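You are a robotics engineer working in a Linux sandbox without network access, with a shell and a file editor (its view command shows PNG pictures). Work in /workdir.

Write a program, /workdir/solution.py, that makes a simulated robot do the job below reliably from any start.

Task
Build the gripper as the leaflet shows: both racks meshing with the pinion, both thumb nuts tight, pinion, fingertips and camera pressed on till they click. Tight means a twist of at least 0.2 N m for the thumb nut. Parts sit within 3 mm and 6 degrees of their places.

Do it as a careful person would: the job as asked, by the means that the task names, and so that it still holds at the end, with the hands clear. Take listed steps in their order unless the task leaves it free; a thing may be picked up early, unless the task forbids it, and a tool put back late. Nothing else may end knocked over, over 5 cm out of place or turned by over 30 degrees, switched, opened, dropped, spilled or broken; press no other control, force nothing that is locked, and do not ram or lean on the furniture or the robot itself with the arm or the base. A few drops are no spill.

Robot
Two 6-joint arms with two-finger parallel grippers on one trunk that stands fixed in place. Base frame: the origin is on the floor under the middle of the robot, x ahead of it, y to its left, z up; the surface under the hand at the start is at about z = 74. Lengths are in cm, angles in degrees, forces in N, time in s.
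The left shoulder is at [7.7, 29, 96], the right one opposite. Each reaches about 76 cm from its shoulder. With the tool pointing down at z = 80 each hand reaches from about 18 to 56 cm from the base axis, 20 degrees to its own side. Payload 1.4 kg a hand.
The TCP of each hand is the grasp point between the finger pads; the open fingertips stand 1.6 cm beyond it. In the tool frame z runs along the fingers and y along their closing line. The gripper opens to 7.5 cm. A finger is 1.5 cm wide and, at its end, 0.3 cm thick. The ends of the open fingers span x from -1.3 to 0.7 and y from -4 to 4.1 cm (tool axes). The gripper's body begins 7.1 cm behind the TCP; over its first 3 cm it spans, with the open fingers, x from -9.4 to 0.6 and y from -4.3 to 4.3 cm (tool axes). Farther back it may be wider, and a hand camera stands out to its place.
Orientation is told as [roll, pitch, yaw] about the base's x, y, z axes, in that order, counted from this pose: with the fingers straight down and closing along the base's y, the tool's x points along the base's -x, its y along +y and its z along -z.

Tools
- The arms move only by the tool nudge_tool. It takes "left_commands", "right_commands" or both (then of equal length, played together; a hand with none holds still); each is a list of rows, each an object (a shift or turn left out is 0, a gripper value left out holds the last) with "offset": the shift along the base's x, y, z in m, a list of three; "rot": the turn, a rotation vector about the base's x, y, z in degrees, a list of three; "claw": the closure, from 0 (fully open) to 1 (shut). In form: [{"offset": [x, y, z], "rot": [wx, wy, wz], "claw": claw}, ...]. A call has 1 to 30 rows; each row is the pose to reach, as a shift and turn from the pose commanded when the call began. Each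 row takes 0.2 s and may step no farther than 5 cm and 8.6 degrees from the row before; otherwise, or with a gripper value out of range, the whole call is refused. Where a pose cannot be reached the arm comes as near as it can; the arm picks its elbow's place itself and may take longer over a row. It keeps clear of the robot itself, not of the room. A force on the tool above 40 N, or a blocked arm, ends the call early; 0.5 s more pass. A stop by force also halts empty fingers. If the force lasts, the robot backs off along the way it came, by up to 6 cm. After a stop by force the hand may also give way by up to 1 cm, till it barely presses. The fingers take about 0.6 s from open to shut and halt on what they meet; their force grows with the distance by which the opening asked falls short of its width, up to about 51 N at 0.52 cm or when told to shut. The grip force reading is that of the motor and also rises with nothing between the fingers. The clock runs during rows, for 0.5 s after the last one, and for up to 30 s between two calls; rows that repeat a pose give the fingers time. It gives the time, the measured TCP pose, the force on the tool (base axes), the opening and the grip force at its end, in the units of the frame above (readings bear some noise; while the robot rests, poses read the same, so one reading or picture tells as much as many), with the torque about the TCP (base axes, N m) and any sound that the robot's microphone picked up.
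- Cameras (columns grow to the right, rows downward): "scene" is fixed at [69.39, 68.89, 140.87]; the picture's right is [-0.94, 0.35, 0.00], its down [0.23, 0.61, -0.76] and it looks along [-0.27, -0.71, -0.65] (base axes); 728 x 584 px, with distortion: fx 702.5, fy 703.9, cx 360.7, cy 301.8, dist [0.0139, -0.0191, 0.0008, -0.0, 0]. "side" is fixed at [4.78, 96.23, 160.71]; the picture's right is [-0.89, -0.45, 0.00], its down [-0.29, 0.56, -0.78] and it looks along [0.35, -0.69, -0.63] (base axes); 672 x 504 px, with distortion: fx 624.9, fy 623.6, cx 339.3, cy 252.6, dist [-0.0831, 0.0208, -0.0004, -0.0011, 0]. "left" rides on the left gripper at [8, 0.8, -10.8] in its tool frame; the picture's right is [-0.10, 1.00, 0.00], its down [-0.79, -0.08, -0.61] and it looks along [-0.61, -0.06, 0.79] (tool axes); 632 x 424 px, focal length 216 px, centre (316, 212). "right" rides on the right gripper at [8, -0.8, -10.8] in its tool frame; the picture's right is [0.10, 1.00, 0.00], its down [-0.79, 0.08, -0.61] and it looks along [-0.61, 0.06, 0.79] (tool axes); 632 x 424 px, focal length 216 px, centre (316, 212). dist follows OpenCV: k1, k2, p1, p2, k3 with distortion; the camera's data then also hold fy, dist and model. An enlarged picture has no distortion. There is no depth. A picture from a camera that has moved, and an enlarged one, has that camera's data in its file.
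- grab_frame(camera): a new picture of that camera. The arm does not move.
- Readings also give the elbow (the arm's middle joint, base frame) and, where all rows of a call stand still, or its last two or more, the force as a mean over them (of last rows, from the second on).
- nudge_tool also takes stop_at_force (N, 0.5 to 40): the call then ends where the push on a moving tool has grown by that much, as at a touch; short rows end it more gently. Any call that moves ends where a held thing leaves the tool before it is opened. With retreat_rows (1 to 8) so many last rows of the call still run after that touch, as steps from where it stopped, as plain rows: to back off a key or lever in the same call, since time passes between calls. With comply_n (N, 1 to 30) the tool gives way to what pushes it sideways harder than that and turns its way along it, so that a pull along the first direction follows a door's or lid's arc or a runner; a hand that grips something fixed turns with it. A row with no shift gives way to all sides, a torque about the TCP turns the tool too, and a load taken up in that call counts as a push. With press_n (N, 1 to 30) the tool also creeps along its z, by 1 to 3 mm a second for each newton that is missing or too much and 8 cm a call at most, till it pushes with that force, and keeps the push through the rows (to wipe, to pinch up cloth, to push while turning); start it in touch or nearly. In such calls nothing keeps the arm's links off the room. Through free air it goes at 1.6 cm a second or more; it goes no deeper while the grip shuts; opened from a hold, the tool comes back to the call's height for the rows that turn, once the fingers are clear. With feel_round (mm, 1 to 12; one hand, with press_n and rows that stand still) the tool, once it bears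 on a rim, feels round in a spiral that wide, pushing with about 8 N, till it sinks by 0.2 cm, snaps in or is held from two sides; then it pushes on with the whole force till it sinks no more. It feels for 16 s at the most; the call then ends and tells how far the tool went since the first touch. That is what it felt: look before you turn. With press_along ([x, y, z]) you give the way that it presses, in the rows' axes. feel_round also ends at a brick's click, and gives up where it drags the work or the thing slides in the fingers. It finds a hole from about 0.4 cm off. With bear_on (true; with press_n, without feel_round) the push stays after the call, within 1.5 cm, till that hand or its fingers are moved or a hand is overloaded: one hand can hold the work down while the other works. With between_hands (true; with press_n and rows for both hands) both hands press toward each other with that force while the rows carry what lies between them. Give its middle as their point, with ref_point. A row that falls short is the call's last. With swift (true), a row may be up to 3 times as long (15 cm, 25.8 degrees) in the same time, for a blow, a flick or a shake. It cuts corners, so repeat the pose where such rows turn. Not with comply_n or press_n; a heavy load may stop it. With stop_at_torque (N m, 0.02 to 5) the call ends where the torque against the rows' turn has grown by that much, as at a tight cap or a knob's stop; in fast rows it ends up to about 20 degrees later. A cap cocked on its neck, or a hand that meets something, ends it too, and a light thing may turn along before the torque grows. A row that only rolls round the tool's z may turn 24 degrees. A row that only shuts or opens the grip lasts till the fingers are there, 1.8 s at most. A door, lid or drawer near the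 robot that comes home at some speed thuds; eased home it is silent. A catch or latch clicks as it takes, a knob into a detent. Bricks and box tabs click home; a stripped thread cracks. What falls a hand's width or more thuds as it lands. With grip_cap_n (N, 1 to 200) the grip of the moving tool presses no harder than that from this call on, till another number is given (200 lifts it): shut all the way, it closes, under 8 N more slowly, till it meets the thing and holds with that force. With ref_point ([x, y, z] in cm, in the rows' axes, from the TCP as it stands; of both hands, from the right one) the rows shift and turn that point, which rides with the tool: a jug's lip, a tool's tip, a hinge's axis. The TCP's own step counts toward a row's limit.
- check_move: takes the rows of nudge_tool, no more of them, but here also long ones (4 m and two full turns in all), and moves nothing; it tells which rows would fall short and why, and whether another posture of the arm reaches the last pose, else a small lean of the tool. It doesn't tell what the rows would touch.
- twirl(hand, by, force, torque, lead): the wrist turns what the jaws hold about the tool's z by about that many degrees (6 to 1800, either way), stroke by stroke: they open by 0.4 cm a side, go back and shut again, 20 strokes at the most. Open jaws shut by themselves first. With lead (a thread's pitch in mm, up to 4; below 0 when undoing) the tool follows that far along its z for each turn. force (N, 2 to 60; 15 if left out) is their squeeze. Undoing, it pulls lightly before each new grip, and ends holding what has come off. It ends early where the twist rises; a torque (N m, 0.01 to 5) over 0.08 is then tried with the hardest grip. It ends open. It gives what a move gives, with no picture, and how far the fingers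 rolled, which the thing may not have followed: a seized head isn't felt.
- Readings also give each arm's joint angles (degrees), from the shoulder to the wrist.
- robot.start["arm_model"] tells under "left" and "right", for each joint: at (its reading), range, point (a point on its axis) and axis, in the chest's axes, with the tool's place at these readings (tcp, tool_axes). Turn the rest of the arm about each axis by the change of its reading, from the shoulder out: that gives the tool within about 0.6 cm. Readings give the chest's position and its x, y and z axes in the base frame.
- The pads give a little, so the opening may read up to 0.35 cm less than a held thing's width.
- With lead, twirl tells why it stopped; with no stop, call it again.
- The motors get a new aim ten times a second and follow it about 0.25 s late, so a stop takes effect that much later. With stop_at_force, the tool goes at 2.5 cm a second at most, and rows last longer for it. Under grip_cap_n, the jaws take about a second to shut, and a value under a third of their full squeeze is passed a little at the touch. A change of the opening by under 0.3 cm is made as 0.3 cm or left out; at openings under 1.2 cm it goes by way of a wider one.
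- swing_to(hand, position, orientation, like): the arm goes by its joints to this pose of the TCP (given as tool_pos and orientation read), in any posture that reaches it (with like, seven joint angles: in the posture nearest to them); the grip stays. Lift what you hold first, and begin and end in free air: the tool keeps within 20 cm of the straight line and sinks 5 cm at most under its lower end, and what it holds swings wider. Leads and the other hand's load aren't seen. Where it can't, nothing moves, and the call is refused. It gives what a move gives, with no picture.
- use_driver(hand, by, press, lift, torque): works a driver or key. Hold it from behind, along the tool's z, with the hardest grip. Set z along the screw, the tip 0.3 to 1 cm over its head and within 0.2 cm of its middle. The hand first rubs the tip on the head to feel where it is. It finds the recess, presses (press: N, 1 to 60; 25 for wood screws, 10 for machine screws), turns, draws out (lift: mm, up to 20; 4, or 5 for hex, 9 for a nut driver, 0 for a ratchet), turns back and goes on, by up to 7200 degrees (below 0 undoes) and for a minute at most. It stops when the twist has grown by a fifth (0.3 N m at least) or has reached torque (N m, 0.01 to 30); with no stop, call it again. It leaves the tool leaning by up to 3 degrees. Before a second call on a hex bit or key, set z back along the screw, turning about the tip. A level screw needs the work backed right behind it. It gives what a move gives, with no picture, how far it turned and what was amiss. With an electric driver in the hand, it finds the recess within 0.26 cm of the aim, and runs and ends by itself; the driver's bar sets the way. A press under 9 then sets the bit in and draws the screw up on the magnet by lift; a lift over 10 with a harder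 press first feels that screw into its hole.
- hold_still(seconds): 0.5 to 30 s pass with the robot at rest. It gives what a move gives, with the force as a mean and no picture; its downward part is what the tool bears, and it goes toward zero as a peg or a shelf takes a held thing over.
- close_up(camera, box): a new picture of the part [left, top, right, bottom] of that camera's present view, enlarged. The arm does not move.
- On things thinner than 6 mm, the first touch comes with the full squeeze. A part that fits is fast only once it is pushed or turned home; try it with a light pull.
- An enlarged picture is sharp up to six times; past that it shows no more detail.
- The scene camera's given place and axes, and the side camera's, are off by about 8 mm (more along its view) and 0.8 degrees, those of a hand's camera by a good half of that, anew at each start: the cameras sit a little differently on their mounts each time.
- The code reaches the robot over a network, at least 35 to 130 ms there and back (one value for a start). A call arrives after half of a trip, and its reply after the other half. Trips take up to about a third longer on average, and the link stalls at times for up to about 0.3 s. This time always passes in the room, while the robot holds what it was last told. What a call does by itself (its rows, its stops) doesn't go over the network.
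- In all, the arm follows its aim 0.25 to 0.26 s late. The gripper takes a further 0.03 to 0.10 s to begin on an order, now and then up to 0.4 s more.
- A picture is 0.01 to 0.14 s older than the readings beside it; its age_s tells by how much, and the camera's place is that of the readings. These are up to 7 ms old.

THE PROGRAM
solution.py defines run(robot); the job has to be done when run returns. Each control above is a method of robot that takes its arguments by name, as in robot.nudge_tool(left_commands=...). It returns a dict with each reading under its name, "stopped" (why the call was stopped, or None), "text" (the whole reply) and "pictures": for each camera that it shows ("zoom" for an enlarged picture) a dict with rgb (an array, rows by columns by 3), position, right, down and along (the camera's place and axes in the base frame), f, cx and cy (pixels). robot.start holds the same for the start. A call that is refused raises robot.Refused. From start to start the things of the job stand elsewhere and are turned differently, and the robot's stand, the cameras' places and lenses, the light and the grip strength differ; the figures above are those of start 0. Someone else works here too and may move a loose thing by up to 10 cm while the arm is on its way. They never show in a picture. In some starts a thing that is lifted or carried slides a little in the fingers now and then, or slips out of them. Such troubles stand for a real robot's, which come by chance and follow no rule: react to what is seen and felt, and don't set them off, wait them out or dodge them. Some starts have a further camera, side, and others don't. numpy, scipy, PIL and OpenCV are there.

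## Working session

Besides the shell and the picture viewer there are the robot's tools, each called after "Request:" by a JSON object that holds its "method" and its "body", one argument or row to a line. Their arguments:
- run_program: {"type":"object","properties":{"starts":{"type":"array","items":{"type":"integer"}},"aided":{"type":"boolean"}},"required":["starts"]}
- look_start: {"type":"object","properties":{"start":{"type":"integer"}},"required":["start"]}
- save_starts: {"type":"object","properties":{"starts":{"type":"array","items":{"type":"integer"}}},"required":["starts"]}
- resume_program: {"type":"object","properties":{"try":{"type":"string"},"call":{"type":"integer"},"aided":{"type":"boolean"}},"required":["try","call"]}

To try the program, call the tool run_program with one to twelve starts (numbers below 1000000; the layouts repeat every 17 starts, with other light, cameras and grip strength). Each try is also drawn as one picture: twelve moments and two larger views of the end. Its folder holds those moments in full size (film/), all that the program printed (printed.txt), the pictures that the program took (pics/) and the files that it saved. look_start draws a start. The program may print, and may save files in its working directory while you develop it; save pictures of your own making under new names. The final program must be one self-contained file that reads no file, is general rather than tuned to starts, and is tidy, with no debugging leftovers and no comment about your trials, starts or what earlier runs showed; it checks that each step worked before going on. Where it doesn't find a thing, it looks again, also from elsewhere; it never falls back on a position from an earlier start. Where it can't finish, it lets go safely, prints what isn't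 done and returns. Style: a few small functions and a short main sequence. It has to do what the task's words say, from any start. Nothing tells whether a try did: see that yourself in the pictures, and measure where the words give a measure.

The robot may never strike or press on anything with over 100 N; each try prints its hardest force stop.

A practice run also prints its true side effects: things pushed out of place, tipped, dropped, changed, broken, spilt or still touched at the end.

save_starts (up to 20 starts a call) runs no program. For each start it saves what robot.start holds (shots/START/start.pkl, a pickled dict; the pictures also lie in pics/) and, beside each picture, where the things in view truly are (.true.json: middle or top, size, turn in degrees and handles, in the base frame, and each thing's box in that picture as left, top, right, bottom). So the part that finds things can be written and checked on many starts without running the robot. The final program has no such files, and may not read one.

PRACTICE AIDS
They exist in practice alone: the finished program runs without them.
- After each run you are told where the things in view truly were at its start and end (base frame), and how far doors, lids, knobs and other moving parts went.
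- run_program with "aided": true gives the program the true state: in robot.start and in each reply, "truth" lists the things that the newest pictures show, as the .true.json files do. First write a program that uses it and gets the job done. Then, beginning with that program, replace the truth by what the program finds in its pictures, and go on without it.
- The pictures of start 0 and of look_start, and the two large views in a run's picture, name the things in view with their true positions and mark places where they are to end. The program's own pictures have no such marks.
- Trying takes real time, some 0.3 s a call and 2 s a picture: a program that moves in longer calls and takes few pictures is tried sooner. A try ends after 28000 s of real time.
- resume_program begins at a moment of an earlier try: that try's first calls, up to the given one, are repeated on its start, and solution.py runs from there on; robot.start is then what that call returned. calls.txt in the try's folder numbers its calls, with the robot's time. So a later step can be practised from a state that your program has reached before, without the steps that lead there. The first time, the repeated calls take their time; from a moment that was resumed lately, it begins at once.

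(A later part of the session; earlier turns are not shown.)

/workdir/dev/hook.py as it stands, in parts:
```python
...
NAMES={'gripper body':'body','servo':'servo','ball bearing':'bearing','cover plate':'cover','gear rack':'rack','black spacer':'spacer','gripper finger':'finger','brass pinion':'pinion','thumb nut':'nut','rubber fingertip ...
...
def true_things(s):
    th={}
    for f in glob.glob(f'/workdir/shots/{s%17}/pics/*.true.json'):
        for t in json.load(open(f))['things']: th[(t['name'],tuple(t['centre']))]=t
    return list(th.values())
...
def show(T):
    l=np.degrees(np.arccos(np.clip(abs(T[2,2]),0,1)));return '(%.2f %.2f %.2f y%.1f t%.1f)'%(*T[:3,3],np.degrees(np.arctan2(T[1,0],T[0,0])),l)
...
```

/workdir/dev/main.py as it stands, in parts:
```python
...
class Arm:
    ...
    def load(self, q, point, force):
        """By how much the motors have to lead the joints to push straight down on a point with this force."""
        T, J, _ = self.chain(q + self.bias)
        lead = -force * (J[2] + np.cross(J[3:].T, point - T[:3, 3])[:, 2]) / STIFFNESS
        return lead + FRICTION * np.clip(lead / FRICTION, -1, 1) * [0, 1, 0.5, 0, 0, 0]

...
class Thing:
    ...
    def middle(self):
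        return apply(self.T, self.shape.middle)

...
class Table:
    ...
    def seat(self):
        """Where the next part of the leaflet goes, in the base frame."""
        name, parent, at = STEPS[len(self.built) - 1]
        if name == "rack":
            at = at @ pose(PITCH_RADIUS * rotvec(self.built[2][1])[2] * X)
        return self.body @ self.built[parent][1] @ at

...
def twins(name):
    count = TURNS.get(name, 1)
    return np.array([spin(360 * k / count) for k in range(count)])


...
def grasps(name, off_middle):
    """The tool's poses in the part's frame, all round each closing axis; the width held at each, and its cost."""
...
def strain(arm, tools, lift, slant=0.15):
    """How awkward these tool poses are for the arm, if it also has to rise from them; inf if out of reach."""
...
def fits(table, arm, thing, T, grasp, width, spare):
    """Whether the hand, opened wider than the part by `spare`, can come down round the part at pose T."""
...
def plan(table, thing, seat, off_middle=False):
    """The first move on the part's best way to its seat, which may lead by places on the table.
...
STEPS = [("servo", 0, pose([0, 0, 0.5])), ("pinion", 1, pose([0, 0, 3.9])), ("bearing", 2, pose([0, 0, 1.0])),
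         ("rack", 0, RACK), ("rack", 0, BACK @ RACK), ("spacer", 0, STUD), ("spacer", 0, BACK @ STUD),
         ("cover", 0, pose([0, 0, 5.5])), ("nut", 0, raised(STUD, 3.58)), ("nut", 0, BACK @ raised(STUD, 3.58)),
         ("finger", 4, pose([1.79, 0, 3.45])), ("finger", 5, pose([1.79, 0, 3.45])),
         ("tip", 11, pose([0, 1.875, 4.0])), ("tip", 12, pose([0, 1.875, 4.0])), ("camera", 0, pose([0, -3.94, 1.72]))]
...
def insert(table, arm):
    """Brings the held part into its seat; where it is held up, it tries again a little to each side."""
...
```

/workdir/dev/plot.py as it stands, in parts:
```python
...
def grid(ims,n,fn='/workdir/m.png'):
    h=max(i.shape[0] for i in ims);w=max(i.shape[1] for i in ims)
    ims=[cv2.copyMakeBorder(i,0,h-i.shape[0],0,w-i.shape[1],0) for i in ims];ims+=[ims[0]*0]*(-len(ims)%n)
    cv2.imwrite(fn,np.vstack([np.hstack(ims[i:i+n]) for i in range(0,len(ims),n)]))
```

```bash
cd /workdir; ls runs/037_start26/ runs/037_start26/film; ls runs/037_start26/pics | wc -l; ls runs/037_start26/pics | tail -5; grep -n "^#20[0-5][0-9] " -A3 runs/037_start26/replies.txt | grep -v "^--" | cut -c1-260 | grep -v "close_up" | head -90
```

```text
runs/037_start26/:
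10begin_990.pkl
10hover_1007.pkl
10screw_681.pkl
11begin_1368.pkl
11hover_1397.pkl
11screw_1095.pkl
12begin_1470.pkl
12hover_1501.pkl
13begin_1555.pkl
13hover_1631.pkl
14begin_1666.pkl
14hover_1719.pkl
15begin_1761.pkl
15hover_1802.pkl
15hover_2012.pkl
15hover_2097.pkl
15hover_2393.pkl
15hover_2474.pkl
15hover_2763.pkl
1begin_124.pkl
1hover_155.pkl
1hover_201.pkl
2begin_257.pkl
2hover_273.pkl
3begin_310.pkl
3hover_328.pkl
4begin_358.pkl
4hover_372.pkl
5begin_411.pkl
5hover_428.pkl
6begin_459.pkl
6hover_475.pkl
7begin_505.pkl
7hover_517.pkl
8begin_566.pkl
8hover_583.pkl
9begin_639.pkl
9hover_652.pkl
calls.txt
film
film.png
fits1172.jpg
fits1580.jpg
fits163.jpg
fits1982.jpg
fits1987.jpg
fits2050.jpg
fits2328.jpg
fits2431.jpg
fits2705.jpg
fits2801.jpg
fits736.jpg
fits768.jpg
log.txt
pics
printed.txt
replies.txt
solution.py

runs/037_start26/film:
00_0s.png
01_94s.png
02_211s.png
03_346s.png
04_683s.png
05_1045s.png
06_1427s.png
07_1956s.png
08_2667s.png
09_3114s.png
10_3639s.png
11_4119s.png
2354
971_zoom.png
983_zoom.json
983_zoom.png
994_zoom.json
994_zoom.png
30087:#2000 grab_frame {'camera': 'left'} rows=0
30088-taken
30089:#2001 nudge_tool {} rows=5
30090-t: 3103.8
30091-left_tool_pos: [45.81, 37.27, 87.9]
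30092-left_orientation: [0.1, -14.2, -98.3]
30112-5.96 times; it has an f, cx and cy of its own
30113:#2003 nudge_tool {} rows=27
30114-t: 3110.6
30115-left_tool_pos: [44.66, 30.46, 81.48]
30116-left_orientation: [1.6, 26.8, 88.0]
30136-6.02 times; it has an f, cx and cy of its own
30137:#2005 nudge_tool {} rows=6
30138-t: 3112.6
30139-left_tool_pos: [44.62, 30.34, 79.22]
30140-left_orientation: [1.8, 26.8, 88.8]
30160-5.97 times; it has an f, cx and cy of its own
30161:#2007 nudge_tool {} rows=6
30162-t: 3114.5
30163-left_tool_pos: [44.78, 30.34, 76.72]
30164-left_orientation: [1.8, 26.8, 88.7]
30183:#2008 nudge_tool {} rows=4
30184-t: 3115.8
30185-left_tool_pos: [45.13, 30.42, 76.84]
30186-left_orientation: [1.2, 26.6, 88.4]
30205:#2009 nudge_tool {} rows=2
30206-t: 3116.8
30207-left_tool_pos: [45.13, 30.42, 76.85]
30208-left_orientation: [1.1, 26.6, 88.4]
30227:#2010 nudge_tool {} rows=6
30228-t: 3118.6
30229-left_tool_pos: [45.07, 30.4, 80.04]
30230-left_orientation: [1.0, 26.6, 88.5]
30250-5.96 times; it has an f, cx and cy of its own
30251:#2012 nudge_tool {} rows=22
30252-t: 3123.9
30253-left_tool_pos: [38.34, 16.08, 82.96]
30254-left_orientation: [3.1, 30.7, 52.7]
30274-5.97 times; it has an f, cx and cy of its own
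30276-2.16 times; it has an f, cx and cy of its own
30277:#2015 nudge_tool {} rows=30
30278-t: 3131.2
30279-left_tool_pos: [38.37, 16.05, 82.96]
30280-left_orientation: [3.0, 30.7, 52.7]
30299:#2016 nudge_tool {} rows=3
30300-t: 3132.4
30301-left_tool_pos: [38.37, 16.05, 82.96]
30302-left_orientation: [3.0, 30.7, 52.7]
30322-2.77 times; it has an f, cx and cy of its own
30324-1.56 times; it has an f, cx and cy of its own
30326-5.96 times; it has an f, cx and cy of its own
30327:#2020 nudge_tool {} rows=6
30328-t: 3135.7
30329-left_tool_pos: [38.43, 16.06, 82.76]
30330-left_orientation: [2.4, 31.2, 52.9]
30350-2.68 times; it has an f, cx and cy of its own
30352-1.54 times; it has an f, cx and cy of its own
30354-5.97 times; it has an f, cx and cy of its own
30355:#2024 nudge_tool {} rows=6
30356-t: 3139.0
30357-left_tool_pos: [38.4, 16.07, 82.74]
30358-left_orientation: [1.4, 31.9, 53.2]
30378-2.75 times; it has an f, cx and cy of its own
30380-1.53 times; it has an f, cx and cy of its own
30382-5.97 times; it has an f, cx and cy of its own
30383:#2028 nudge_tool {} rows=6
30384-t: 3142.1
30385-left_tool_pos: [38.38, 16.02, 82.73]
30386-left_orientation: [1.3, 32.1, 53.3]
30406-2.75 times; it has an f, cx and cy of its own
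30408-1.53 times; it has an f, cx and cy of its own
30410-5.97 times; it has an f, cx and cy of its own
30411:#2032 nudge_tool {} rows=6
30412-t: 3145.5
30413-left_tool_pos: [38.32, 15.99, 82.76]
30414-left_orientation: [1.0, 31.8, 53.2]
30434-2.77 times; it has an f, cx and cy of its own
30436-1.53 times; it has an f, cx and cy of its own
30438-5.97 times; it has an f, cx and cy of its own
30439:#2036 nudge_tool {} rows=6
30440-t: 3148.6
30441-left_tool_pos: [38.3, 15.97, 82.76]
30442-left_orientation: [0.6, 31.9, 52.7]
30462-2.78 times; it has an f, cx and cy of its own
30464-1.54 times; it has an f, cx and cy of its own
30466-5.97 times; it has an f, cx and cy of its own
30467:#2040 nudge_tool {} rows=6
30468-t: 3151.8
30469-left_tool_pos: [38.31, 15.92, 82.76]
30470-left_orientation: [1.1, 31.8, 53.5]
```

```bash
cd /workdir; cat dev/plot.py; sed -n '/^#2024 /,/^#2025 /p' runs/037_start26/replies.txt | cut -c1-250; python3 - <<'E'
import sys;sys.path.insert(0,'dev')
import cv2,numpy as np
from plot import grid
d='runs/037_start26/'
import glob
fs=sorted(glob.glob(d+'pics/*.png'),key=lambda f:int(f.split('/')[-1].split('_')[0]))
sel=[f for f in fs if 2024<=int(f.split('/')[-1].split('_')[0])<=2028]
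print(sel)
ims=[cv2.imread(f) for f in sel[:3]]+[cv2.imread(d+'film/10_3639s.png')]
grid([cv2.resize(i,(600,int(600*i.shape[0]/i.shape[1]))) for i in ims],2,'m.png')
E
```

```text
import numpy as np,cv2
def panel(series,w=420,h=300,title='',xl=None,yl=None,line=False):
    im=np.full((h,w,3),255,np.uint8)
    X=np.concatenate([np.asarray(s[0],float) for s in series]);Y=np.concatenate([np.asarray(s[1],float) for s in series])
    xl=xl or (X.min(),X.max());yl=yl or (Y.min(),Y.max())
    f=lambda x,y:(int(35+(x-xl[0])/(xl[1]-xl[0]+1e-9)*(w-45)),int(h-18-(y-yl[0])/(yl[1]-yl[0]+1e-9)*(h-35)))
    for ax,l in enumerate((xl,yl)):
        st=10**np.floor(np.log10((l[1]-l[0]+1e-9)/3));st*=[1,2,5][int(np.searchsorted([7,15],(l[1]-l[0])/st))]
        for t in np.arange(np.ceil(l[0]/st)*st,l[1]+1e-9,st):
            a,b=(f(t,yl[0]),f(t,yl[1])) if ax==0 else (f(xl[0],t),f(xl[1],t))
            cv2.line(im,a,b,(220,220,220));cv2.putText(im,'%g'%round(t,6),(a[0]-8,h-4) if ax==0 else (0,a[1]+4),0,.35,(0,0,0))
    for s,c in zip(series,[(255,0,0),(0,0,255),(0,150,0),(0,140,255),(200,0,200),(0,0,0)]*3):
        P=[f(x,y) for x,y in zip(*s)]
        for p in P: cv2.circle(im,p,2,c,-1)
        if line: cv2.polylines(im,[np.array(P)],0,c)
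    cv2.putText(im,title,(40,12),0,.45,(0,0,0));return im
def grid(ims,n,fn='/workdir/m.png'):
    h=max(i.shape[0] for i in ims);w=max(i.shape[1] for i in ims)
    ims=[cv2.copyMakeBorder(i,0,h-i.shape[0],0,w-i.shape[1],0) for i in ims];ims+=[ims[0]*0]*(-len(ims)%n)
    cv2.imwrite(fn,np.vstack([np.hstack(ims[i:i+n]) for i in range(0,len(ims),n)]))
#2024 nudge_tool {} rows=6
t: 3139.0
left_tool_pos: [38.4, 16.07, 82.74]
left_orientation: [1.4, 31.9, 53.2]
left_wrist_force: [6.0, 4.0, 9.7]
left_torque: [0.12, 0.23, -0.07]
left_finger_gap: 2.08
left_grip_force: 52.1
left_joint angles: [5.9, 46.2, 0.0, 87.8, 65.0, 63.9, 54.2]
left_elbow: [27.01, 27.79, 114.29]
right_tool_pos: [49.79, 7.77, 89.79]
right_orientation: [-4.2, -63.0, 95.4]
right_wrist_force: [-7.3, -2.6, -0.3]
right_torque: [-0.06, 0.01, -0.06]
right_finger_gap: 4.12
right_grip_force: 0.0
right_joint angles: [29.6, 46.7, 0.0, 74.5, 15.2, 38.7, -41.4]
right_elbow: [24.38, -19.49, 114.09]
left joints allow a turn about the tool's z of: [180.0, -60.0]
chest position: [-0.01, 0.0, 96.01]
chest axes: [[1.0, 0.0, 0.0001], [0.0, 1.0, -0.0001], [-0.0001, 0.0001, 1.0]]
stops so far: 4, the hardest at 40 N
#2025 close_up {'camera': 'left', 'box': [198, 55, 428, 209]} rows=0
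['runs/037_start26/pics/2024_zoom.png', 'runs/037_start26/pics/2025_zoom.png', 'runs/037_start26/pics/2026_zoom.png', 'runs/037_start26/pics/2028_zoom.png']
```

View /workdir/m.png

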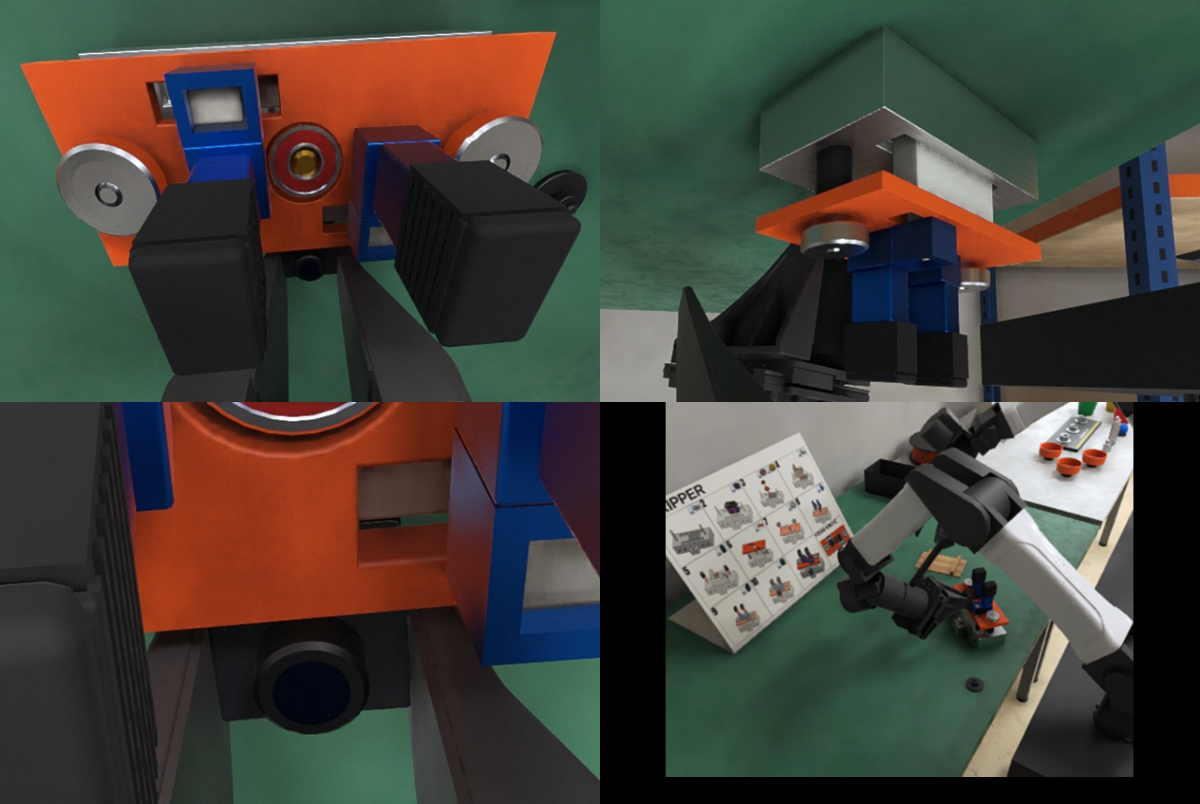

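```bash
cd /workdir; cat runs/037_start26/pics/2024_zoom.json; echo; sed -n '2020,2030p' runs/037_start26/calls.txt | cut -c1-200; ls runs/037_start26/pics | sort -n | tail -3; grep -c . runs/037_start26/calls.txt; grep -n "== camera\|TROUBLE" runs/037_start26/log.txt | tail -22 | cut -c1-150
```

```text
{"position": [33.94, 8.92, 90.39], "right": [-0.7526, 0.6524, 0.0886], "down": [0.5614, 0.5654, 0.6043], "along": [0.3441, 0.5045, -0.7919], "f": 356.8, "cx": 320.1, "cy": 295.3, "age_s": 0.045}
2020 3135.7 s close_up
2021 3136.4 s close_up
2022 3137.1 s close_up
2023 3139.0 s nudge_tool
2024 3139.0 s close_up
2025 3139.7 s close_up
2026 3140.1 s close_up
2027 3142.1 s nudge_tool
2028 3142.1 s close_up
2029 3142.8 s close_up
2030 3143.4 s close_up
2879_left.png
2885_zoom.json
2885_zoom.png
2811
67:TROUBLE the right arm was stopped: out of reach call 163 t 359.9
479:TROUBLE the left arm was stopped: stopped in row 2 (left hand): the force on the tool passed its limit at 40 N (the readings are from after the st
490:TROUBLE the body is not where it was call 768 t None
693:TROUBLE the left arm was stopped: stopped in row 2 (left hand): the force on the tool passed its limit at 40 N (the readings are from after the st
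915:TROUBLE the left arm was stopped: stopped in row 5 (left hand): the force on the tool passed its limit at 40 N (the readings are from after the st
1030:== camera left 3 w 2.2 at [49. 37. 75.] lean 0 0
1037:== camera left 2 w 2.2 at [39. 30. 75.] lean 50 -40
1044:== camera left 1 w 2.2 at [39. 30. 76.] lean 0 -1
1169:TROUBLE the left arm cannot reach call 1982 t 3056.8
1171:TROUBLE the left arm was stopped: stopped in row 19 (left hand): the force on the tool passed its limit at 40 N (the readings are from after the 
1175:== camera left 1 w 2.2 at [45. 30. 76.] lean -28 -30
1216:TROUBLE the body is not where it was call 2050 t None
1220:== camera left 1 w 2.2 at [43. 24. 76.] lean 0 -1
1455:TROUBLE the camera does not go home call 2328 t None
1459:== camera left 2 w 2.2 at [42. 24. 76.] lean 0 0
1466:== camera left 1 w 2.2 at [45. 30. 76.] lean -40 -40
1507:TROUBLE the body is not where it was call 2431 t None
1511:== camera left 1 w 2.2 at [42. 24. 76.] lean -1 1
1746:TROUBLE the camera does not go home call 2705 t None
1750:== camera left 2 w 2.2 at [42. 24. 76.] lean 0 0
1757:== camera left 1 w 2.2 at [45. 30. 76.] lean -40 -40
1798:TROUBLE the body is not where it was call 2801 t None
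```

```bash
cd /workdir; for s in 26 25 28 31 32; do echo "=== $s"; awk '/^== camera/{f=1} f' runs/037_start$s/log.txt | grep "^==\|^helper\|^sink\|^press\|TROUBLE\|TRUE\|line_up [06]\|heard: [^N]" | cut -c1-110 | awk '/^line_up/{printf "  L%s(%s,%s,%s)",$2,$4,$6,$8; next} {print}' | head -42; done
```

```text
=== 26
== camera left 3 w 2.2 at [49. 37. 75.] lean 0 0
== camera left 2 w 2.2 at [39. 30. 75.] lean 50 -40
== camera left 1 w 2.2 at [39. 30. 76.] lean 0 -1
helper 105 70 9 -2.52 -2.94
  L0(1.8,5.82,2.6)  L6(0.02,1.42,0.27)sink [-0.8 -0.8 9.9 -0.8 0.2 -0.5]
  L0(0.1,0.85,-0.11)  L6(0.12,2.28,0.46)sink [-0.5 0.3 9.0 -2.9 0.1 -1.0]
press 19 [-1.7, 0.4, 19.8] 
sink [-0.4 0.4 8.6 -3.3 0.4 -1.0]
press 25 [0.7, -1.2, 23.6] 
sink [-0.5 0.4 8.5 -3.4 1.0 -1.0]
press 30 [1.9, -2.1, 27.8] 
sink [-0.5 0.0 8.9 -3.5 1.4 -1.2]
  L0(0.13,3.78,-0.21)sink [-0.3 1.4 9.1 0.3 0.9 -0.4]
  L0(0.15,0.66,-0.19)  L6(0.71,28.05,0.2)TROUBLE the left arm cannot reach call 1982 t 3056.8
TROUBLE the left arm was stopped: stopped in row 19 (left hand): the force on the tool passed its limit at 40 
== camera left 1 w 2.2 at [45. 30. 76.] lean -28 -30
helper 120 70 6 -3.63 -3.66
  L0(1.71,6.95,3.29)  L6(1.81,8.67,3.3)TROUBLE the body is not where it was call 2050 t None
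== camera left 1 w 2.2 at [43. 24. 76.] lean 0 -1
helper 105 70 9 -2.41 -2.88
  L0(2.64,7.86,3.41)  L6(2.26,7.55,3.38)sink [-7.4 -1.1 45.2 -1.1 5.0 0.4]
  L0(2.21,10.17,3.42)  L6(2.24,8.05,3.36)sink [-7.9 -1.8 44.7 -2.2 5.8 0.7]
  L0(2.17,10.84,3.37)  L6(2.2,7.71,3.35)sink [-7.9 -1.9 44.8 -2.3 5.2 0.6]
  L0(2.28,10.25,3.38)  L6(2.3,7.89,3.36)sink [-7.9 -2.0 44.8 -2.3 5.5 0.4]
  L0(2.2,10.52,3.38)  L6(2.24,7.61,3.36)sink [-8.1 -1.9 45.1 -1.6 5.3 0.5]
  L0(2.27,10.32,3.41)  L6(2.27,7.71,3.35)sink [-8.2 -2.1 44.7 -2.3 5.5 0.4]
  L0(2.23,10.45,3.37)  L6(2.25,7.77,3.36)sink [-8.2 -2.2 44.8 -2.1 5.8 0.3]
TROUBLE the camera does not go home call 2328 t None
== camera left 2 w 2.2 at [42. 24. 76.] lean 0 0
== camera left 1 w 2.2 at [45. 30. 76.] lean -40 -40
helper 120 70 6 -3.97 -3.97
  L0(1.57,4.59,3.33)  L6(1.45,7.16,3.3)TROUBLE the body is not where it was call 2431 t None
== camera left 1 w 2.2 at [42. 24. 76.] lean -1 1
helper 105 70 9 -2.52 -2.92
  L0(2.37,6.99,3.38)  L6(2.25,7.47,3.36)sink [-8.0 -1.7 43.9 -1.7 5.1 0.5]
  L0(2.2,9.93,3.29)  L6(2.24,8.38,3.36)sink [-7.8 -1.5 43.7 -2.3 5.6 0.3]
  L0(2.11,10.39,3.27)  L6(2.11,6.09,3.26)sink [-8.0 -1.7 45.1 -1.8 5.3 0.6]
  L0(2.28,10.3,3.41)  L6(2.29,7.75,3.34)sink [-8.2 -1.8 45.1 -1.9 5.8 0.2]
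  L0(2.21,10.78,3.41)  L6(2.22,7.43,3.34)sink [-8.3 -1.9 44.6 -1.9 4.8 0.1]
  L0(2.27,9.68,3.36)  L6(2.26,7.65,3.32)sink [-8.0 -2.0 44.9 -1.9 5.2 0.4]
  L0(2.22,10.14,3.39)  L6(2.24,7.45,3.33)sink [-8.1 -1.6 44.8 -1.2 4.6 0.3]
TROUBLE the camera does not go home call 2705 t None
=== 25
== camera left 3 w 2.2 at [40. 17. 75.] lean -1 0
== camera left 2 w 2.2 at [51. 18. 75.] lean 50 -40
== camera left 1 w 2.2 at [32. 37. 76.] lean 0 1
helper 105 70 10 -4.33 -4.8
  L0(1.72,3.12,3.4)  L6(1.63,4.57,3.37)sink [-3.6 1.3 44.7 0.6 0.4 0.8]
  L0(1.62,5.12,3.37)  L6(1.62,4.71,3.37)sink [-3.3 1.4 44.7 0.6 0.4 0.1]
  L0(1.64,5.15,3.37)  L6(1.62,4.66,3.37)sink [-2.8 1.5 44.7 0.7 0.5 0.0]
  L0(1.53,5.24,3.37)  L6(1.52,4.44,3.37)sink [-2.4 1.5 44.7 0.6 0.1 0.6]
  L0(1.49,4.97,3.37)  L6(1.5,4.38,3.38)sink [-2.0 1.7 44.7 0.6 0.0 0.2]
  L0(1.57,4.88,3.37)  L6(0.4,2.92,-0.92)sink [3.5 -2.7 10.9 -2.1 -3.6 0.2]
  L0(0.43,4.11,-0.01)sink [0.2 -0.2 8.5 -0.0 -0.6 -0.4]
#2058 stopped: None heard: snap
press 19 [-2.9, 2.4, 18.4] snap
TRUE (0.08 -3.96 foot 1.8 top 5.0 yaw 0 tilt 0) body [38.8, 7.8, 77.8] 20.0
=== 28
== camera right 2 w 2.2 at [ 41. -11.  75.] lean 50 -40
== camera right 1 w 2.2 at [ 39. -28.  76.] lean 0 -1
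TROUBLE the right arm was stopped: stopped in row 30 (right hand): the force on the tool passed its limit at 4
== camera right 2 w 2.2 at [45. -6. 76.] lean 2 0
== camera left 1 w 2.2 at [ 36. -13.  76.] lean 0 -1
helper 90 70 15 -3.9 -4.42
  L0(2.53,7.68,4.96)  L6(2.41,7.17,4.98)sink [-4.5 5.5 60.6 1.0 1.6 0.7]
  L0(2.35,8.38,4.96)  L6(2.24,6.86,4.98)sink [-3.2 4.6 60.6 0.5 1.3 0.7]
  L0(2.18,7.87,4.96)  L6(2.16,6.86,4.99)sink [-2.9 4.4 60.8 0.4 1.2 0.8]
  L0(2.21,7.74,4.98)  L6(2.12,6.39,4.95)sink [-2.5 4.1 60.2 1.0 1.3 0.8]
  L0(2.03,8.06,4.92)  L6(2.0,6.61,4.95)sink [-2.4 3.7 60.4 0.3 0.7 0.8]
  L0(2.12,7.25,4.94)  L6(2.05,6.74,4.94)sink [-2.2 3.4 60.4 0.4 0.9 0.8]
  L0(2.03,7.39,4.94)  L6(1.97,6.23,4.95)sink [-2.0 3.3 60.5 0.0 0.5 0.9]
TROUBLE the camera does not go home call 2031 t None
== camera left 2 w 2.2 at [35. 15. 76.] lean -10 -10
== camera right 1 w 2.2 at [ 37. -15.  76.] lean -20 -21
helper 240 70 12 -3.76 -3.78
  L0(0.86,3.23,2.06)TROUBLE the body is not where it was call 2126 t None
== camera left 2 w 2.2 at [45. -6. 76.] lean 19 20
== camera left 1 w 2.2 at [39. 29. 76.] lean 0 -1
helper 75 70 15 -4.0 -4.26
  L0(2.21,7.17,4.97)  L6(1.94,6.02,4.98)TROUBLE the body is not where it was call 2226 t None
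== camera left 2 w 2.2 at [35. 16. 76.] lean -9 -10
== camera right 1 w 2.2 at [ 41. -10.  76.] lean 0 -1
helper 240 70 12 -4.38 -4.4
  L0(1.64,22.82,1.08)TROUBLE the camera sits askew in the hand call 2314 t None
== camera right 3 w 3.2 at [ 46. -10.  75.] lean 0 0
== camera left 2 w 1.6 at [ 39. -29.  75.] lean 50 -40
== camera left 1 w 2.2 at [40. 29. 76.] lean 0 0
helper 90 70 15 -3.87 -4.38
  L0(2.16,4.37,3.38)  L6(2.03,5.01,3.37)sink [-1.8 8.3 44.8 0.8 0.3 0.8]
  L0(1.97,5.11,3.38)  L6(1.9,5.03,3.38)sink [-1.5 7.3 44.8 0.6 0.4 0.9]
  L0(1.84,5.06,3.38)  L6(1.79,4.92,3.38)sink [-1.2 6.4 44.8 0.6 0.6 0.8]
  L0(1.82,5.27,3.38)  L6(1.78,4.7,3.39)sink [-1.1 5.6 44.8 0.4 0.4 0.9]
  L0(1.67,5.03,3.38)  L6(1.67,4.52,3.38)sink [-0.9 5.5 44.8 0.4 0.3 0.9]
  L0(1.74,4.86,3.39)  L6(1.73,4.76,3.38)sink [-1.0 5.7 44.8 0.2 0.6 1.0]
  L0(1.71,4.98,3.38)  L6(1.67,4.65,3.38)sink [-0.5 5.3 44.8 0.4 0.6 0.9]
TROUBLE the camera does not go home call 2623 t None
== camera left 2 w 2.2 at [35. 15. 76.] lean -9 -10
== camera right 1 w 2.2 at [ 37. -15.  76.] lean -20 -21
helper 255 70 15 -3.76 -3.87
  L0(0.9,1.32,2.18)  L6(0.17,0.9,0.03)sink [-2.8 -1.0 10.8 1.1 0.5 0.3]
=== 31
== camera left 3 w 2.2 at [44. 47. 75.] lean -1 0
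== camera left 2 w 2.2 at [42. 36. 75.] lean 50 -40
== camera left 1 w 2.2 at [42. 36. 76.] lean 0 0
helper 120 70 10 -3.08 -3.8
  L0(1.36,6.24,2.43)sink [-1.7 0.5 9.4 0.6 2.6 2.9]
  L0(0.1,2.44,-0.16)sink [1.6 -0.5 11.0 0.2 -1.0 -5.7]
  L0(0.21,0.98,0.01)  L6(0.26,1.55,0.14)sink [0.8 0.2 9.9 -0.9 -1.3 -6.9]
press 19 [-1.1, 1.5, 20.0] 
sink [0.2 0.1 9.1 -1.3 -0.6 -6.5]
press 25 [-1.7, 0.2, 26.8] 
sink [0.1 0.8 9.0 -0.8 -0.5 -6.6]
press 30 [-0.7, -0.9, 28.9] 
sink [0.0 0.8 9.0 -0.7 -0.1 -6.4]
  L0(0.23,0.88,-0.2)  L6(0.12,1.79,0.16)sink [0.2 0.8 8.6 -0.4 0.4 -3.4]
#2122 stopped: None heard: snap
press 19 [2.3, -2.7, 17.0] snap
TRUE (-0.02 -3.95 foot 1.8 top 5.0 yaw 176 tilt 0) body [34.4, 2.2, 77.8] 116.0
=== 32
== camera left 3 w 2.2 at [45. 36. 75.] lean -1 0
== camera right 2 w 2.2 at [39. 18. 75.] lean 50 -40
== camera right 1 w 2.2 at [ 38. -29.  76.] lean 0 0
helper 255 70 12 -3.62 -3.9
  L0(0.86,3.1,2.0)sink [-0.7 -0.8 3.6 -2.0 0.0 -0.8]
#1636 stopped: None heard: snap
press 19 [-1.0, -1.2, 19.5] snap
TRUE (0.07 -3.96 foot 1.8 top 5.0 yaw -180 tilt 0) body [32.3, -5.6, 77.8] 83.0
```

```bash
cd /workdir; for s in 25 27 30 32; do grep "^STEP" runs/037_start$s/log.txt | awk '{printf "%s:%s/%s ",$2,$4,$8}'; echo; done; cat dev/t_plan.py; ls runs/037_start27/1[34]* runs/037_start30/13*; grep "^==" runs/037_start27/log.txt | tail -4
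```

```text
1:101/242 2:160/307 3:216/361 4:282/423 5:348/484 6:416/561 7:468/611 8:536/683 9:583/741 10:806/1159 11:1110/1783 12:1201/1895 13:1571/2367 14:1679/2517 15:1781/2665 
1:120/265 2:183/337 3:268/431 4:369/528 5:453/616 6:498/670 7:608/791 8:669/857 9:763/965 10:1038/1557 11:1297/2074 12:1424/2236 13:1521/2360 14:1633/2535 
1:119/261 2:287/459 3:362/525 4:413/577 5:459/626 6:700/920 7:759/979 8:829/1059 9:909/1170 10:1118/1621 11:1591/2531 12:1639/2590 13:1696/2671 
1:130/264 2:203/331 3:258/395 4:343/474 5:387/518 6:426/560 7:471/605 8:515/652 9:564/707 10:841/1285 11:1190/1842 12:1289/1949 13:1343/2016 14:1443/2142 15:1570/2313 
from hook import *
from main import *
for s in map(int,sys.argv[1:]):
    arms=[Arm(Fake(s),h) for h in('left','right')];tb=true_table(true_things(s),arms);t0=time.time()
    if os.path.exists(f'/workdir/data/s{s}.pkl'):
        S=pickle.load(open(f'/workdir/data/s{s}.pkl','rb'));P=[]
        for w in S['wide']:
            p=Picture(w['pic']);p.camera=inv(S['D'])@p.camera;p.blockers=[(jaws_shape(7.5),inv(S['D'])@w['tool'],.04)];P.append(p)
        tb.chart(P)
    body=Thing('body',tb.body);tb.body=None;tb.loose.append(body);o=['%.1f %s'%(awkwardness(arms,body.T[None])[0],show(body.T))]
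    for k,T in zip(range(6),work_places(tb,body)):
        if np.all(T==body.T): o.append('stay');break
        try: plan(tb,body,T);o.append('-> %d %.1f %s n%d'%(k,awkwardness(arms,T[None])[0],show(T),plan.info[1]));body.T=T;break
        except Trouble: pass
    else: o.append('STUCK')
    tb.loose.remove(body);tb.body=body.T;print(s,*o,'%.0fs'%(time.time()-t0));o=[]
    for name,_,_ in STEPS:
        th=min((t for t in tb.loose if t.name==name),key=lambda t:np.linalg.norm(t.middle-tb.body[:3,3]))
        try:
            arm,T,g,w,goal,last=plan(tb,th,tb.seat());o.append('%s %d:%.0f'%(name[:3],plan.info[1],plan.info[0]-4*plan.info[1]))
        except Trouble: o.append('%s FAIL(%.0f,%.0f)'%(name,*th.middle[:2]))
        tb.loose.remove(th);tb.built.append((name,inv(tb.body)@tb.seat()))
    print('   ',', '.join(o),'%.0fs'%(time.time()-t0))
runs/037_start27/13begin_1521.pkl
runs/037_start27/13hover_1556.pkl
runs/037_start27/14begin_1633.pkl
runs/037_start30/13begin_1696.pkl
== finger right 2 w 1.29 at [58.  1. 77.] lean 30 30
== finger right 1 w 1.29 at [ 33. -27.  77.] lean 0 0
== tip left 2 w 2.28 at [24. -5. 75.] lean 50 -40
== tip right 1 w 2.28 at [29.  0. 75.] lean 0 0
```

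```bash
cd /workdir/dev; cat > t_noway.py <<'E'
from hook import *
from main import *
for fn in sys.argv[1:]:
    n,tb,side=pickle.load(open('/workdir/runs/'+fn,'rb'))
    name=STEPS[len(tb.built)-1][0];print(fn,'body',show(tb.body),'seat',show(tb.seat()))
    for th in tb.loose:
        if th.name!=name: continue
        print(' part',show(th.T),th.middle.round(1))
        for om in (False,True):
            holds,widths,_=grasps(name,om)
            for label,T in (('start',th.T),('seat',tb.seat())):
                poses=T@twins(name)
                for arm in tb.arms:
                    c=strain(arm,poses[:,None]@holds,5)
                    ok=[(t,g) for t,g in np.argwhere(c<np.inf) if fits(tb,arm,th,poses[t],holds[g],widths[g],1.6 if label=='start' else .7)]
                    print('   ',om,label,arm.side,'reach',(c<np.inf).sum(),'fits',len(ok),sorted({(float(widths[g]),int(round(np.sign((poses[t]@holds[g])[2,0])*-np.degrees(np.arccos(-(poses[t]@holds[g])[2,2].clip(-1,1)))))) for t,g in ok})[:14])
        try: r=plan(tb,th,tb.seat());print('  plan',plan.info)
        except Trouble as e: print('  ',e)
E
python3 t_noway.py 037_start27/14begin_1633.pkl 037_start30/13begin_1696.pkl
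```

```text
037_start27/14begin_1633.pkl body (36.05 -8.08 74.06 y17.7 t0.9) seat (34.06 -8.82 84.24 y-161.7 t0.5)
 part (18.90 -1.70 74.76 y165.3 t89.7) [20.2 -1.7 74.8]
    False start left reach 6 fits 0 []
    False start right reach 10 fits 0 []
    False seat left reach 32 fits 32 [(1.49, 10), (1.49, 20), (1.49, 30), (1.49, 40), (1.49, 50), (1.49, 60), (2.28, -50), (2.28, -40), (2.28, -30), (2.28, -20), (2.28, -10), (2.28, 20), (2.28, 30), (2.28, 40)]
    False seat right reach 54 fits 54 [(1.49, -60), (1.49, -50), (1.49, -40), (1.49, -30), (1.49, -20), (1.49, -10), (1.49, 0), (1.49, 10), (1.49, 20), (1.49, 30), (1.49, 40), (1.49, 50), (1.49, 60), (2.28, -10)]
    True start left reach 30 fits 0 []
    True start right reach 44 fits 0 []
    True seat left reach 162 fits 162 [(1.49, 10), (1.49, 20), (1.49, 30), (1.49, 40), (1.49, 50), (1.49, 60), (2.28, -50), (2.28, -40), (2.28, -30), (2.28, -20), (2.28, -10), (2.28, 0), (2.28, 20), (2.28, 30)]
    True seat right reach 270 fits 268 [(1.49, -60), (1.49, -50), (1.49, -40), (1.49, -30), (1.49, -20), (1.49, -10), (1.49, 0), (1.49, 10), (1.49, 20), (1.49, 30), (1.49, 40), (1.49, 50), (1.49, 60), (2.28, -10)]
   there is no way to bring the tip to its seat
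037_start30/13begin_1696.pkl body (33.69 -11.39 74.01 y145.3 t0.5) seat (31.84 -10.15 84.18 y144.9 t0.8)
 part (28.46 -24.92 74.77 y164.6 t89.7) [ 29.4 -24.1  74.8]
    False start left reach 6 fits 4 [(2.5, 29), (2.5, 39)]
    False start right reach 50 fits 26 [(2.28, 10), (2.28, 20), (2.5, -31), (2.5, -21), (2.5, -19), (2.5, -11), (2.5, -9), (2.5, -1), (2.5, 1), (2.5, 9), (2.5, 11), (2.5, 19), (2.5, 29)]
    False seat left reach 36 fits 32 [(1.49, -60), (1.49, -50), (1.49, -40), (1.49, -30), (1.49, -20), (1.49, -10), (1.49, -1), (1.49, 20), (1.49, 30), (1.49, 40), (1.49, 50), (1.49, 60), (2.28, 9), (2.28, 19)]
    False seat right reach 52 fits 44 [(1.49, -10), (1.49, -1), (1.49, 10), (1.49, 20), (1.49, 30), (1.49, 40), (1.49, 50), (1.49, 60), (2.28, -39), (2.28, -31), (2.28, -29), (2.28, -21), (2.28, -19), (2.28, -11)]
    True start left reach 26 fits 12 [(2.5, 29), (2.5, 39)]
    True start right reach 244 fits 100 [(2.28, 10), (2.28, 20), (2.5, -31), (2.5, -21), (2.5, -19), (2.5, -11), (2.5, -9), (2.5, -1), (2.5, 1), (2.5, 9), (2.5, 11), (2.5, 19), (2.5, 29), (2.5, 39)]
    True seat left reach 184 fits 166 [(1.49, -60), (1.49, -50), (1.49, -40), (1.49, -30), (1.49, -20), (1.49, -10), (1.49, -1), (1.49, 10), (1.49, 20), (1.49, 30), (1.49, 40), (1.49, 50), (1.49, 60), (2.28, 9)]
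    True seat right reach 258 fits 226 [(1.49, -10), (1.49, -1), (1.49, 10), (1.49, 20), (1.49, 30), (1.49, 40), (1.49, 50), (1.49, 60), (2.28, -41), (2.28, -39), (2.28, -31), (2.28, -29), (2.28, -21), (2.28, -19)]
  plan (np.float64(16.774567414495504), 3, 44)
 part (26.20 -10.73 74.75 y136.8 t89.5) [26.  -9.5 74.8]
    False start left reach 26 fits 0 []
    False start right reach 46 fits 0 []
    False seat left reach 36 fits 32 [(1.49, -60), (1.49, -50), (1.49, -40), (1.49, -30), (1.49, -20), (1.49, -10), (1.49, -1), (1.49, 20), (1.49, 30), (1.49, 40), (1.49, 50), (1.49, 60), (2.28, 9), (2.28, 19)]
    False seat right reach 52 fits 44 [(1.49, -10), (1.49, -1), (1.49, 10), (1.49, 20), (1.49, 30), (1.49, 40), (1.49, 50), (1.49, 60), (2.28, -39), (2.28, -31), (2.28, -29), (2.28, -21), (2.28, -19), (2.28, -11)]
    True start left reach 136 fits 0 []
    True start right reach 224 fits 0 []
    True seat left reach 184 fits 166 [(1.49, -60), (1.49, -50), (1.49, -40), (1.49, -30), (1.49, -20), (1.49, -10), (1.49, -1), (1.49, 10), (1.49, 20), (1.49, 30), (1.49, 40), (1.49, 50), (1.49, 60), (2.28, 9)]
    True seat right reach 258 fits 226 [(1.49, -10), (1.49, -1), (1.49, 10), (1.49, 20), (1.49, 30), (1.49, 40), (1.49, 50), (1.49, 60), (2.28, -41), (2.28, -39), (2.28, -31), (2.28, -29), (2.28, -21), (2.28, -19)]
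   there is no way to bring the tip to its seat
```

```bash
cd /workdir/dev; python3 - <<'E'
from hook import *
for s in range(17):
    th=true_things(s);th.sort(key=lambda t:t['centre'][0])
    print(s,[(NAMES[t['name']],*t['centre'][:2]) for t in th[:4]],'far',[(NAMES[t['name']],*t['centre'][:2]) for t in th[-1:]])
E
grep -n "identify \[2[0-4]\|identify \[1" ../runs/037_start27/log.txt | head; grep -n "place\|== body" ../runs/037_start*/log.txt | cut -c1-120; cat ../runs/037_start27/printed.txt
```

```text
0 [('servo', 28.4, 26.9), ('pinion', 32.0, 0.2), ('nut', 34.0, 10.2), ('tip', 37.3, -14.3)] far [('nut', 63.0, -6.6)]
1 [('rack', 27.7, 25.5), ('spacer', 31.4, 4.0), ('nut', 32.1, 18.8), ('bearing', 39.0, 35.4)] far [('tip', 62.5, -4.7)]
2 [('tip', 17.6, -4.4), ('servo', 19.2, 18.3), ('spacer', 22.4, -8.3), ('nut', 22.5, 8.3)] far [('tip', 51.4, -12.7)]
3 [('pinion', 21.3, 4.4), ('nut', 22.5, 14.2), ('finger', 23.3, -21.5), ('servo', 23.4, 22.1)] far [('finger', 56.9, -6.6)]
4 [('finger', 29.0, 20.8), ('bearing', 33.6, 28.0), ('camera', 34.7, -0.6), ('nut', 38.0, 8.4)] far [('tip', 64.0, -13.8)]
5 [('body', 28.7, 16.3), ('servo', 32.6, 47.7), ('bearing', 38.1, 27.1), ('pinion', 38.3, 14.6)] far [('camera', 63.5, 30.7)]
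6 [('tip', 27.0, -12.4), ('body', 30.3, 6.5), ('spacer', 36.3, 16.3), ('nut', 37.4, -17.3)] far [('rack', 68.9, 34.1)]
7 [('nut', 21.5, 18.0), ('nut', 23.3, 23.2), ('bearing', 27.2, 31.7), ('servo', 28.2, 40.9)] far [('finger', 57.1, -8.0)]
8 [('servo', 27.2, 42.0), ('rack', 30.6, 17.2), ('finger', 31.1, -16.3), ('tip', 34.8, -27.2)] far [('spacer', 59.5, 41.2)]
9 [('bearing', 28.3, 25.4), ('pinion', 29.9, 37.5), ('tip', 32.9, 1.7), ('tip', 34.2, 29.1)] far [('finger', 63.6, 8.4)]
10 [('spacer', 17.5, 16.0), ('tip', 20.3, -1.3), ('pinion', 22.4, 11.6), ('bearing', 22.8, 31.1)] far [('finger', 57.6, 2.7)]
11 [('nut', 32.3, -15.3), ('rack', 35.8, 13.9), ('spacer', 36.7, 26.6), ('camera', 40.4, -9.9)] far [('finger', 67.4, -24.3)]
12 [('camera', 29.1, 16.7), ('tip', 29.7, -14.6), ('pinion', 34.8, 35.4), ('nut', 38.1, 19.7)] far [('spacer', 64.3, 38.0)]
13 [('camera', 22.0, 4.2), ('servo', 25.5, 25.1), ('tip', 25.6, -9.1), ('spacer', 27.5, 40.2)] far [('body', 53.5, 33.6)]
14 [('nut', 32.2, 15.4), ('bearing', 33.5, 28.3), ('rack', 36.4, 43.5), ('spacer', 36.5, 34.2)] far [('finger', 67.8, -8.8)]
15 [('pinion', 32.8, 6.3), ('rack', 34.5, 25.0), ('spacer', 35.8, 36.2), ('bearing', 37.8, 31.1)] far [('spacer', 66.2, 30.2)]
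16 [('bearing', 21.1, 10.5), ('nut', 21.5, 16.1), ('finger', 27.6, -4.8), ('tip', 28.9, 14.6)] far [('spacer', 58.3, 35.4)]
17:identify [24.1 -4.8 74.8] 2.98 [('tip', 5.1), ('tip', 5.1)]
18:identify [24.3 -4.9 74.8] 2.98 [('tip', 5.0), ('tip', 5.0)]
19:identify [20.  -1.8 74.8] 3.1 [('tip', 5.6), ('tip', 5.6)]
23:identify [22.8 11.2 74.8] 2.98 [('pinion', 5.2), ('pinion', 1.3)]
25:identify [18.  15.7 74.8] 2.44 [('spacer', 3.1)]
28:identify [24.2 30.6 74.8] 3.17 []
29:identify [24.2 30.6 74.8] 3.17 [('bearing', 5.0), ('nut', 1.5)]
../runs/037_start26/log.txt:33:== body left 2 w 5.8 at [45. 15. 78.] lean 0 0
../runs/037_start26/log.txt:40:== body left 1 w 5.8 at [ 35. -10.  78.] lean 0 0
../runs/037_start27/log.txt:34:== body left 1 w 5.8 at [34. 25. 78.] lean 1 0
../runs/037_start28/log.txt:36:== body left 2 w 5.8 at [61.  4. 78.] lean 30 30
../runs/037_start28/log.txt:43:== body left 1 w 5.8 at [36.  0. 78.] lean 0 0
../runs/037_start29/log.txt:37:== body left 1 w 5.8 at [45. 16. 78.] lean -1 0
../runs/037_start30/log.txt:36:== body left 1 w 5.8 at [55. 33. 78.] lean 9 10
../runs/037_start31/log.txt:36:== body left 1 w 5.8 at [50. 20. 78.] lean 0 0
../runs/037_start32/log.txt:37:== body left 2 w 5.8 at [57. 14. 78.] lean 10 10
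../runs/037_start32/log.txt:44:== body right 1 w 5.8 at [34. -1. 78.] lean 0 0
Not done, since there is no way to bring the tip to its seat: tip, camera
built 13 cpu 238
```

```bash
cd /workdir/dev; (time python3 t_plan.py 0 1 2 3 4 5 6 7 8 > /tmp/p1.txt) 2>&1 | grep real & python3 t_plan.py 9 10 11 12 13 14 15 16 > /tmp/p2.txt; wait; cat /tmp/p1.txt /tmp/p2.txt
```

```text
real	0m59.635s
0 inf (48.80 14.64 74.00 y-6.0 t0.0) -> 0 0.0 (38.00 -25.00 74.00 y160.0 t0.0) n2 5s
    ser 2:0, pin 1:0, bea 2:0, rac 2:4, rac 2:0, spa 2:2, spa 2:0, cov 1:0, nut 2:4, nut 1:0, fin 1:1, fin 1:6, tip 2:5, tip 3:5, cam 3:5 7s
1 0.2 (43.17 17.87 74.00 y-23.0 t0.0) stay 4s
    ser 2:1, pin 1:0, bea 1:0, rac 1:1, rac 1:1, spa 1:0, spa 1:0, cov 1:0, nut 1:0, nut 2:0, fin 1:3, fin 2:0, tip 2:5, tip 2:5, cam 3:5 6s
2 1.9 (41.45 6.32 74.00 y95.0 t0.0) -> 0 0.0 (38.00 10.00 74.00 y20.0 t0.0) n1 5s
    ser 2:3, pin 1:0, bea 1:0, rac 1:0, rac 1:0, spa 1:0, spa 1:1, cov 1:1, nut 1:0, nut 1:0, fin 1:0, fin 1:4, tip 3:13, tip 2:5, cam 2:5 7s
3 inf (30.05 -3.17 74.00 y-94.0 t0.0) -> 0 0.0 (33.00 0.00 74.00 y-140.0 t0.0) n1 4s
    ser 1:3, pin 1:3, bea 1:0, rac 1:0, rac 1:0, spa 1:0, spa 1:1, cov 1:0, nut 1:1, nut 1:0, fin 1:0, fin 1:3, tip 2:5, tip 2:5, cam 3:5 6s
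4 0.0 (40.92 17.15 74.00 y5.0 t0.0) stay 4s
    ser 1:0, pin 1:6, bea 1:0, rac 1:0, rac 1:6, spa 1:1, spa 1:0, cov 1:3, nut 1:0, nut 2:4, fin 1:0, fin 2:0, tip 3:5, tip 3:11, cam 2:5 6s
5 inf (29.65 16.37 74.00 y-86.0 t0.0) -> 0 0.0 (35.50 2.50 74.00 y-140.0 t0.0) n1 4s
    ser 1:0, pin 1:0, bea 1:0, rac 1:0, rac 1:0, spa 1:0, spa 1:0, cov 1:6, nut 1:0, nut 1:1, fin 1:3, fin 1:1, tip 3:5, tip 2:5, cam 2:5 6s
6 inf (31.25 6.58 74.00 y-85.0 t0.0) -> 0 0.0 (35.50 2.50 74.00 y-120.0 t0.0) n1 3s
    ser 1:0, pin 1:2, bea 1:0, rac 1:0, rac 2:4, spa 1:0, spa 1:0, cov 1:0, nut 1:0, nut 2:4, fin 2:4, fin 2:1, tip 3:5, tip 2:5, cam 3:5 6s
7 0.0 (38.17 20.04 74.00 y119.0 t0.0) stay 4s
    ser 1:0, pin 1:0, bea 1:0, rac 1:0, rac 1:2, spa 1:0, spa 1:0, cov 1:0, nut 1:0, nut 1:1, fin 1:1, fin 2:1, tip 2:5, tip 3:5, cam 3:5 7s
8 0.0 (37.23 7.25 74.00 y4.0 t0.0) stay 4s
    ser 2:0, pin 1:0, bea 1:0, rac 1:0, rac 1:1, spa 1:0, spa 1:1, cov 1:0, nut 1:3, nut 1:0, fin 1:0, fin 1:1, tip 3:5, tip 2:5, cam 3:5 8s
9 inf (46.37 14.79 74.00 y-66.0 t0.0) -> 0 0.0 (35.50 -10.00 74.00 y100.0 t0.0) n2 6s
    ser 2:2, pin 1:0, bea 1:0, rac 1:2, rac 2:1, spa 1:0, spa 1:3, cov 1:1, nut 1:0, nut 1:4, fin 1:1, fin 2:5, tip 3:5, tip 2:6, cam 3:5 10s
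10 inf (33.10 25.71 74.00 y-71.0 t0.0) -> 0 0.0 (38.00 -10.00 74.00 y100.0 t0.0) n2 5s
    ser 1:1, pin 1:1, bea 1:1, rac 1:3, rac 2:0, spa 2:4, spa 2:0, cov 1:0, nut 1:3, nut 1:2, fin 1:1, fin 2:3, tip 3:5, tip 3:7, cam 3:5 7s
11 inf (60.88 5.15 74.00 y1.0 t0.0) -> 0 0.1 (33.00 0.00 74.00 y80.0 t0.0) n2 4s
    ser 2:8, pin 1:0, bea 1:0, rac 1:0, rac 1:1, spa 1:0, spa 1:0, cov 1:1, nut 1:0, nut 1:6, fin 1:0, fin 2:4, tip 2:5, tip 3:5, cam 2:5 6s
12 inf (47.93 14.09 74.00 y-103.0 t0.0) -> 0 0.0 (35.50 5.00 74.00 y-140.0 t0.0) n1 5s
    ser 1:2, pin 1:0, bea 1:0, rac 2:4, rac 1:0, spa 1:0, spa 1:6, cov 1:1, nut 1:0, nut 1:1, fin 1:3, fin 2:3, tip 3:5, tip 2:5, cam 3:5 7s
13 inf (52.61 33.28 74.00 y110.0 t0.0) -> 0 0.0 (33.00 -7.50 74.00 y100.0 t0.0) n1 4s
    ser 1:1, pin 1:0, bea 1:0, rac 1:1, rac 1:1, spa 1:0, spa 1:1, cov 1:0, nut 1:0, nut 1:0, fin 1:0, fin 1:0, tip 3:5, tip 3:5, cam 3:10 6s
14 inf (50.54 20.98 74.00 y-97.0 t0.0) -> 0 0.0 (35.50 0.00 74.00 y120.0 t0.0) n1 3s
    ser 1:6, pin 1:0, bea 1:0, rac 1:0, rac 1:3, spa 1:0, spa 1:0, cov 1:1, nut 1:0, nut 1:1, fin 2:2, fin 2:6, tip 2:5, tip 3:8, cam 3:5 6s
15 inf (56.90 15.95 74.00 y0.0 t0.0) -> 0 0.0 (33.00 -5.00 74.00 y80.0 t0.0) n2 4s
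    ser 2:1, pin 1:0, bea 1:0, rac 1:1, rac 1:1, spa 1:0, spa 1:6, cov 1:11, nut 1:0, nut 1:0, fin 2:1, fin 1:3, tip 3:5, tip 3:5, cam 3:5 6s
16 1.0 (39.78 5.84 74.00 y7.0 t0.0) -> 0 0.0 (35.50 5.00 74.00 y0.0 t0.0) n1 4s
    ser 1:1, pin 1:0, bea 1:4, rac 1:0, rac 1:0, spa 1:0, spa 1:0, cov 1:0, nut 1:0, nut 1:1, fin 1:1, fin 1:2, tip 3:5, tip 3:5, cam 2:5 6s
```

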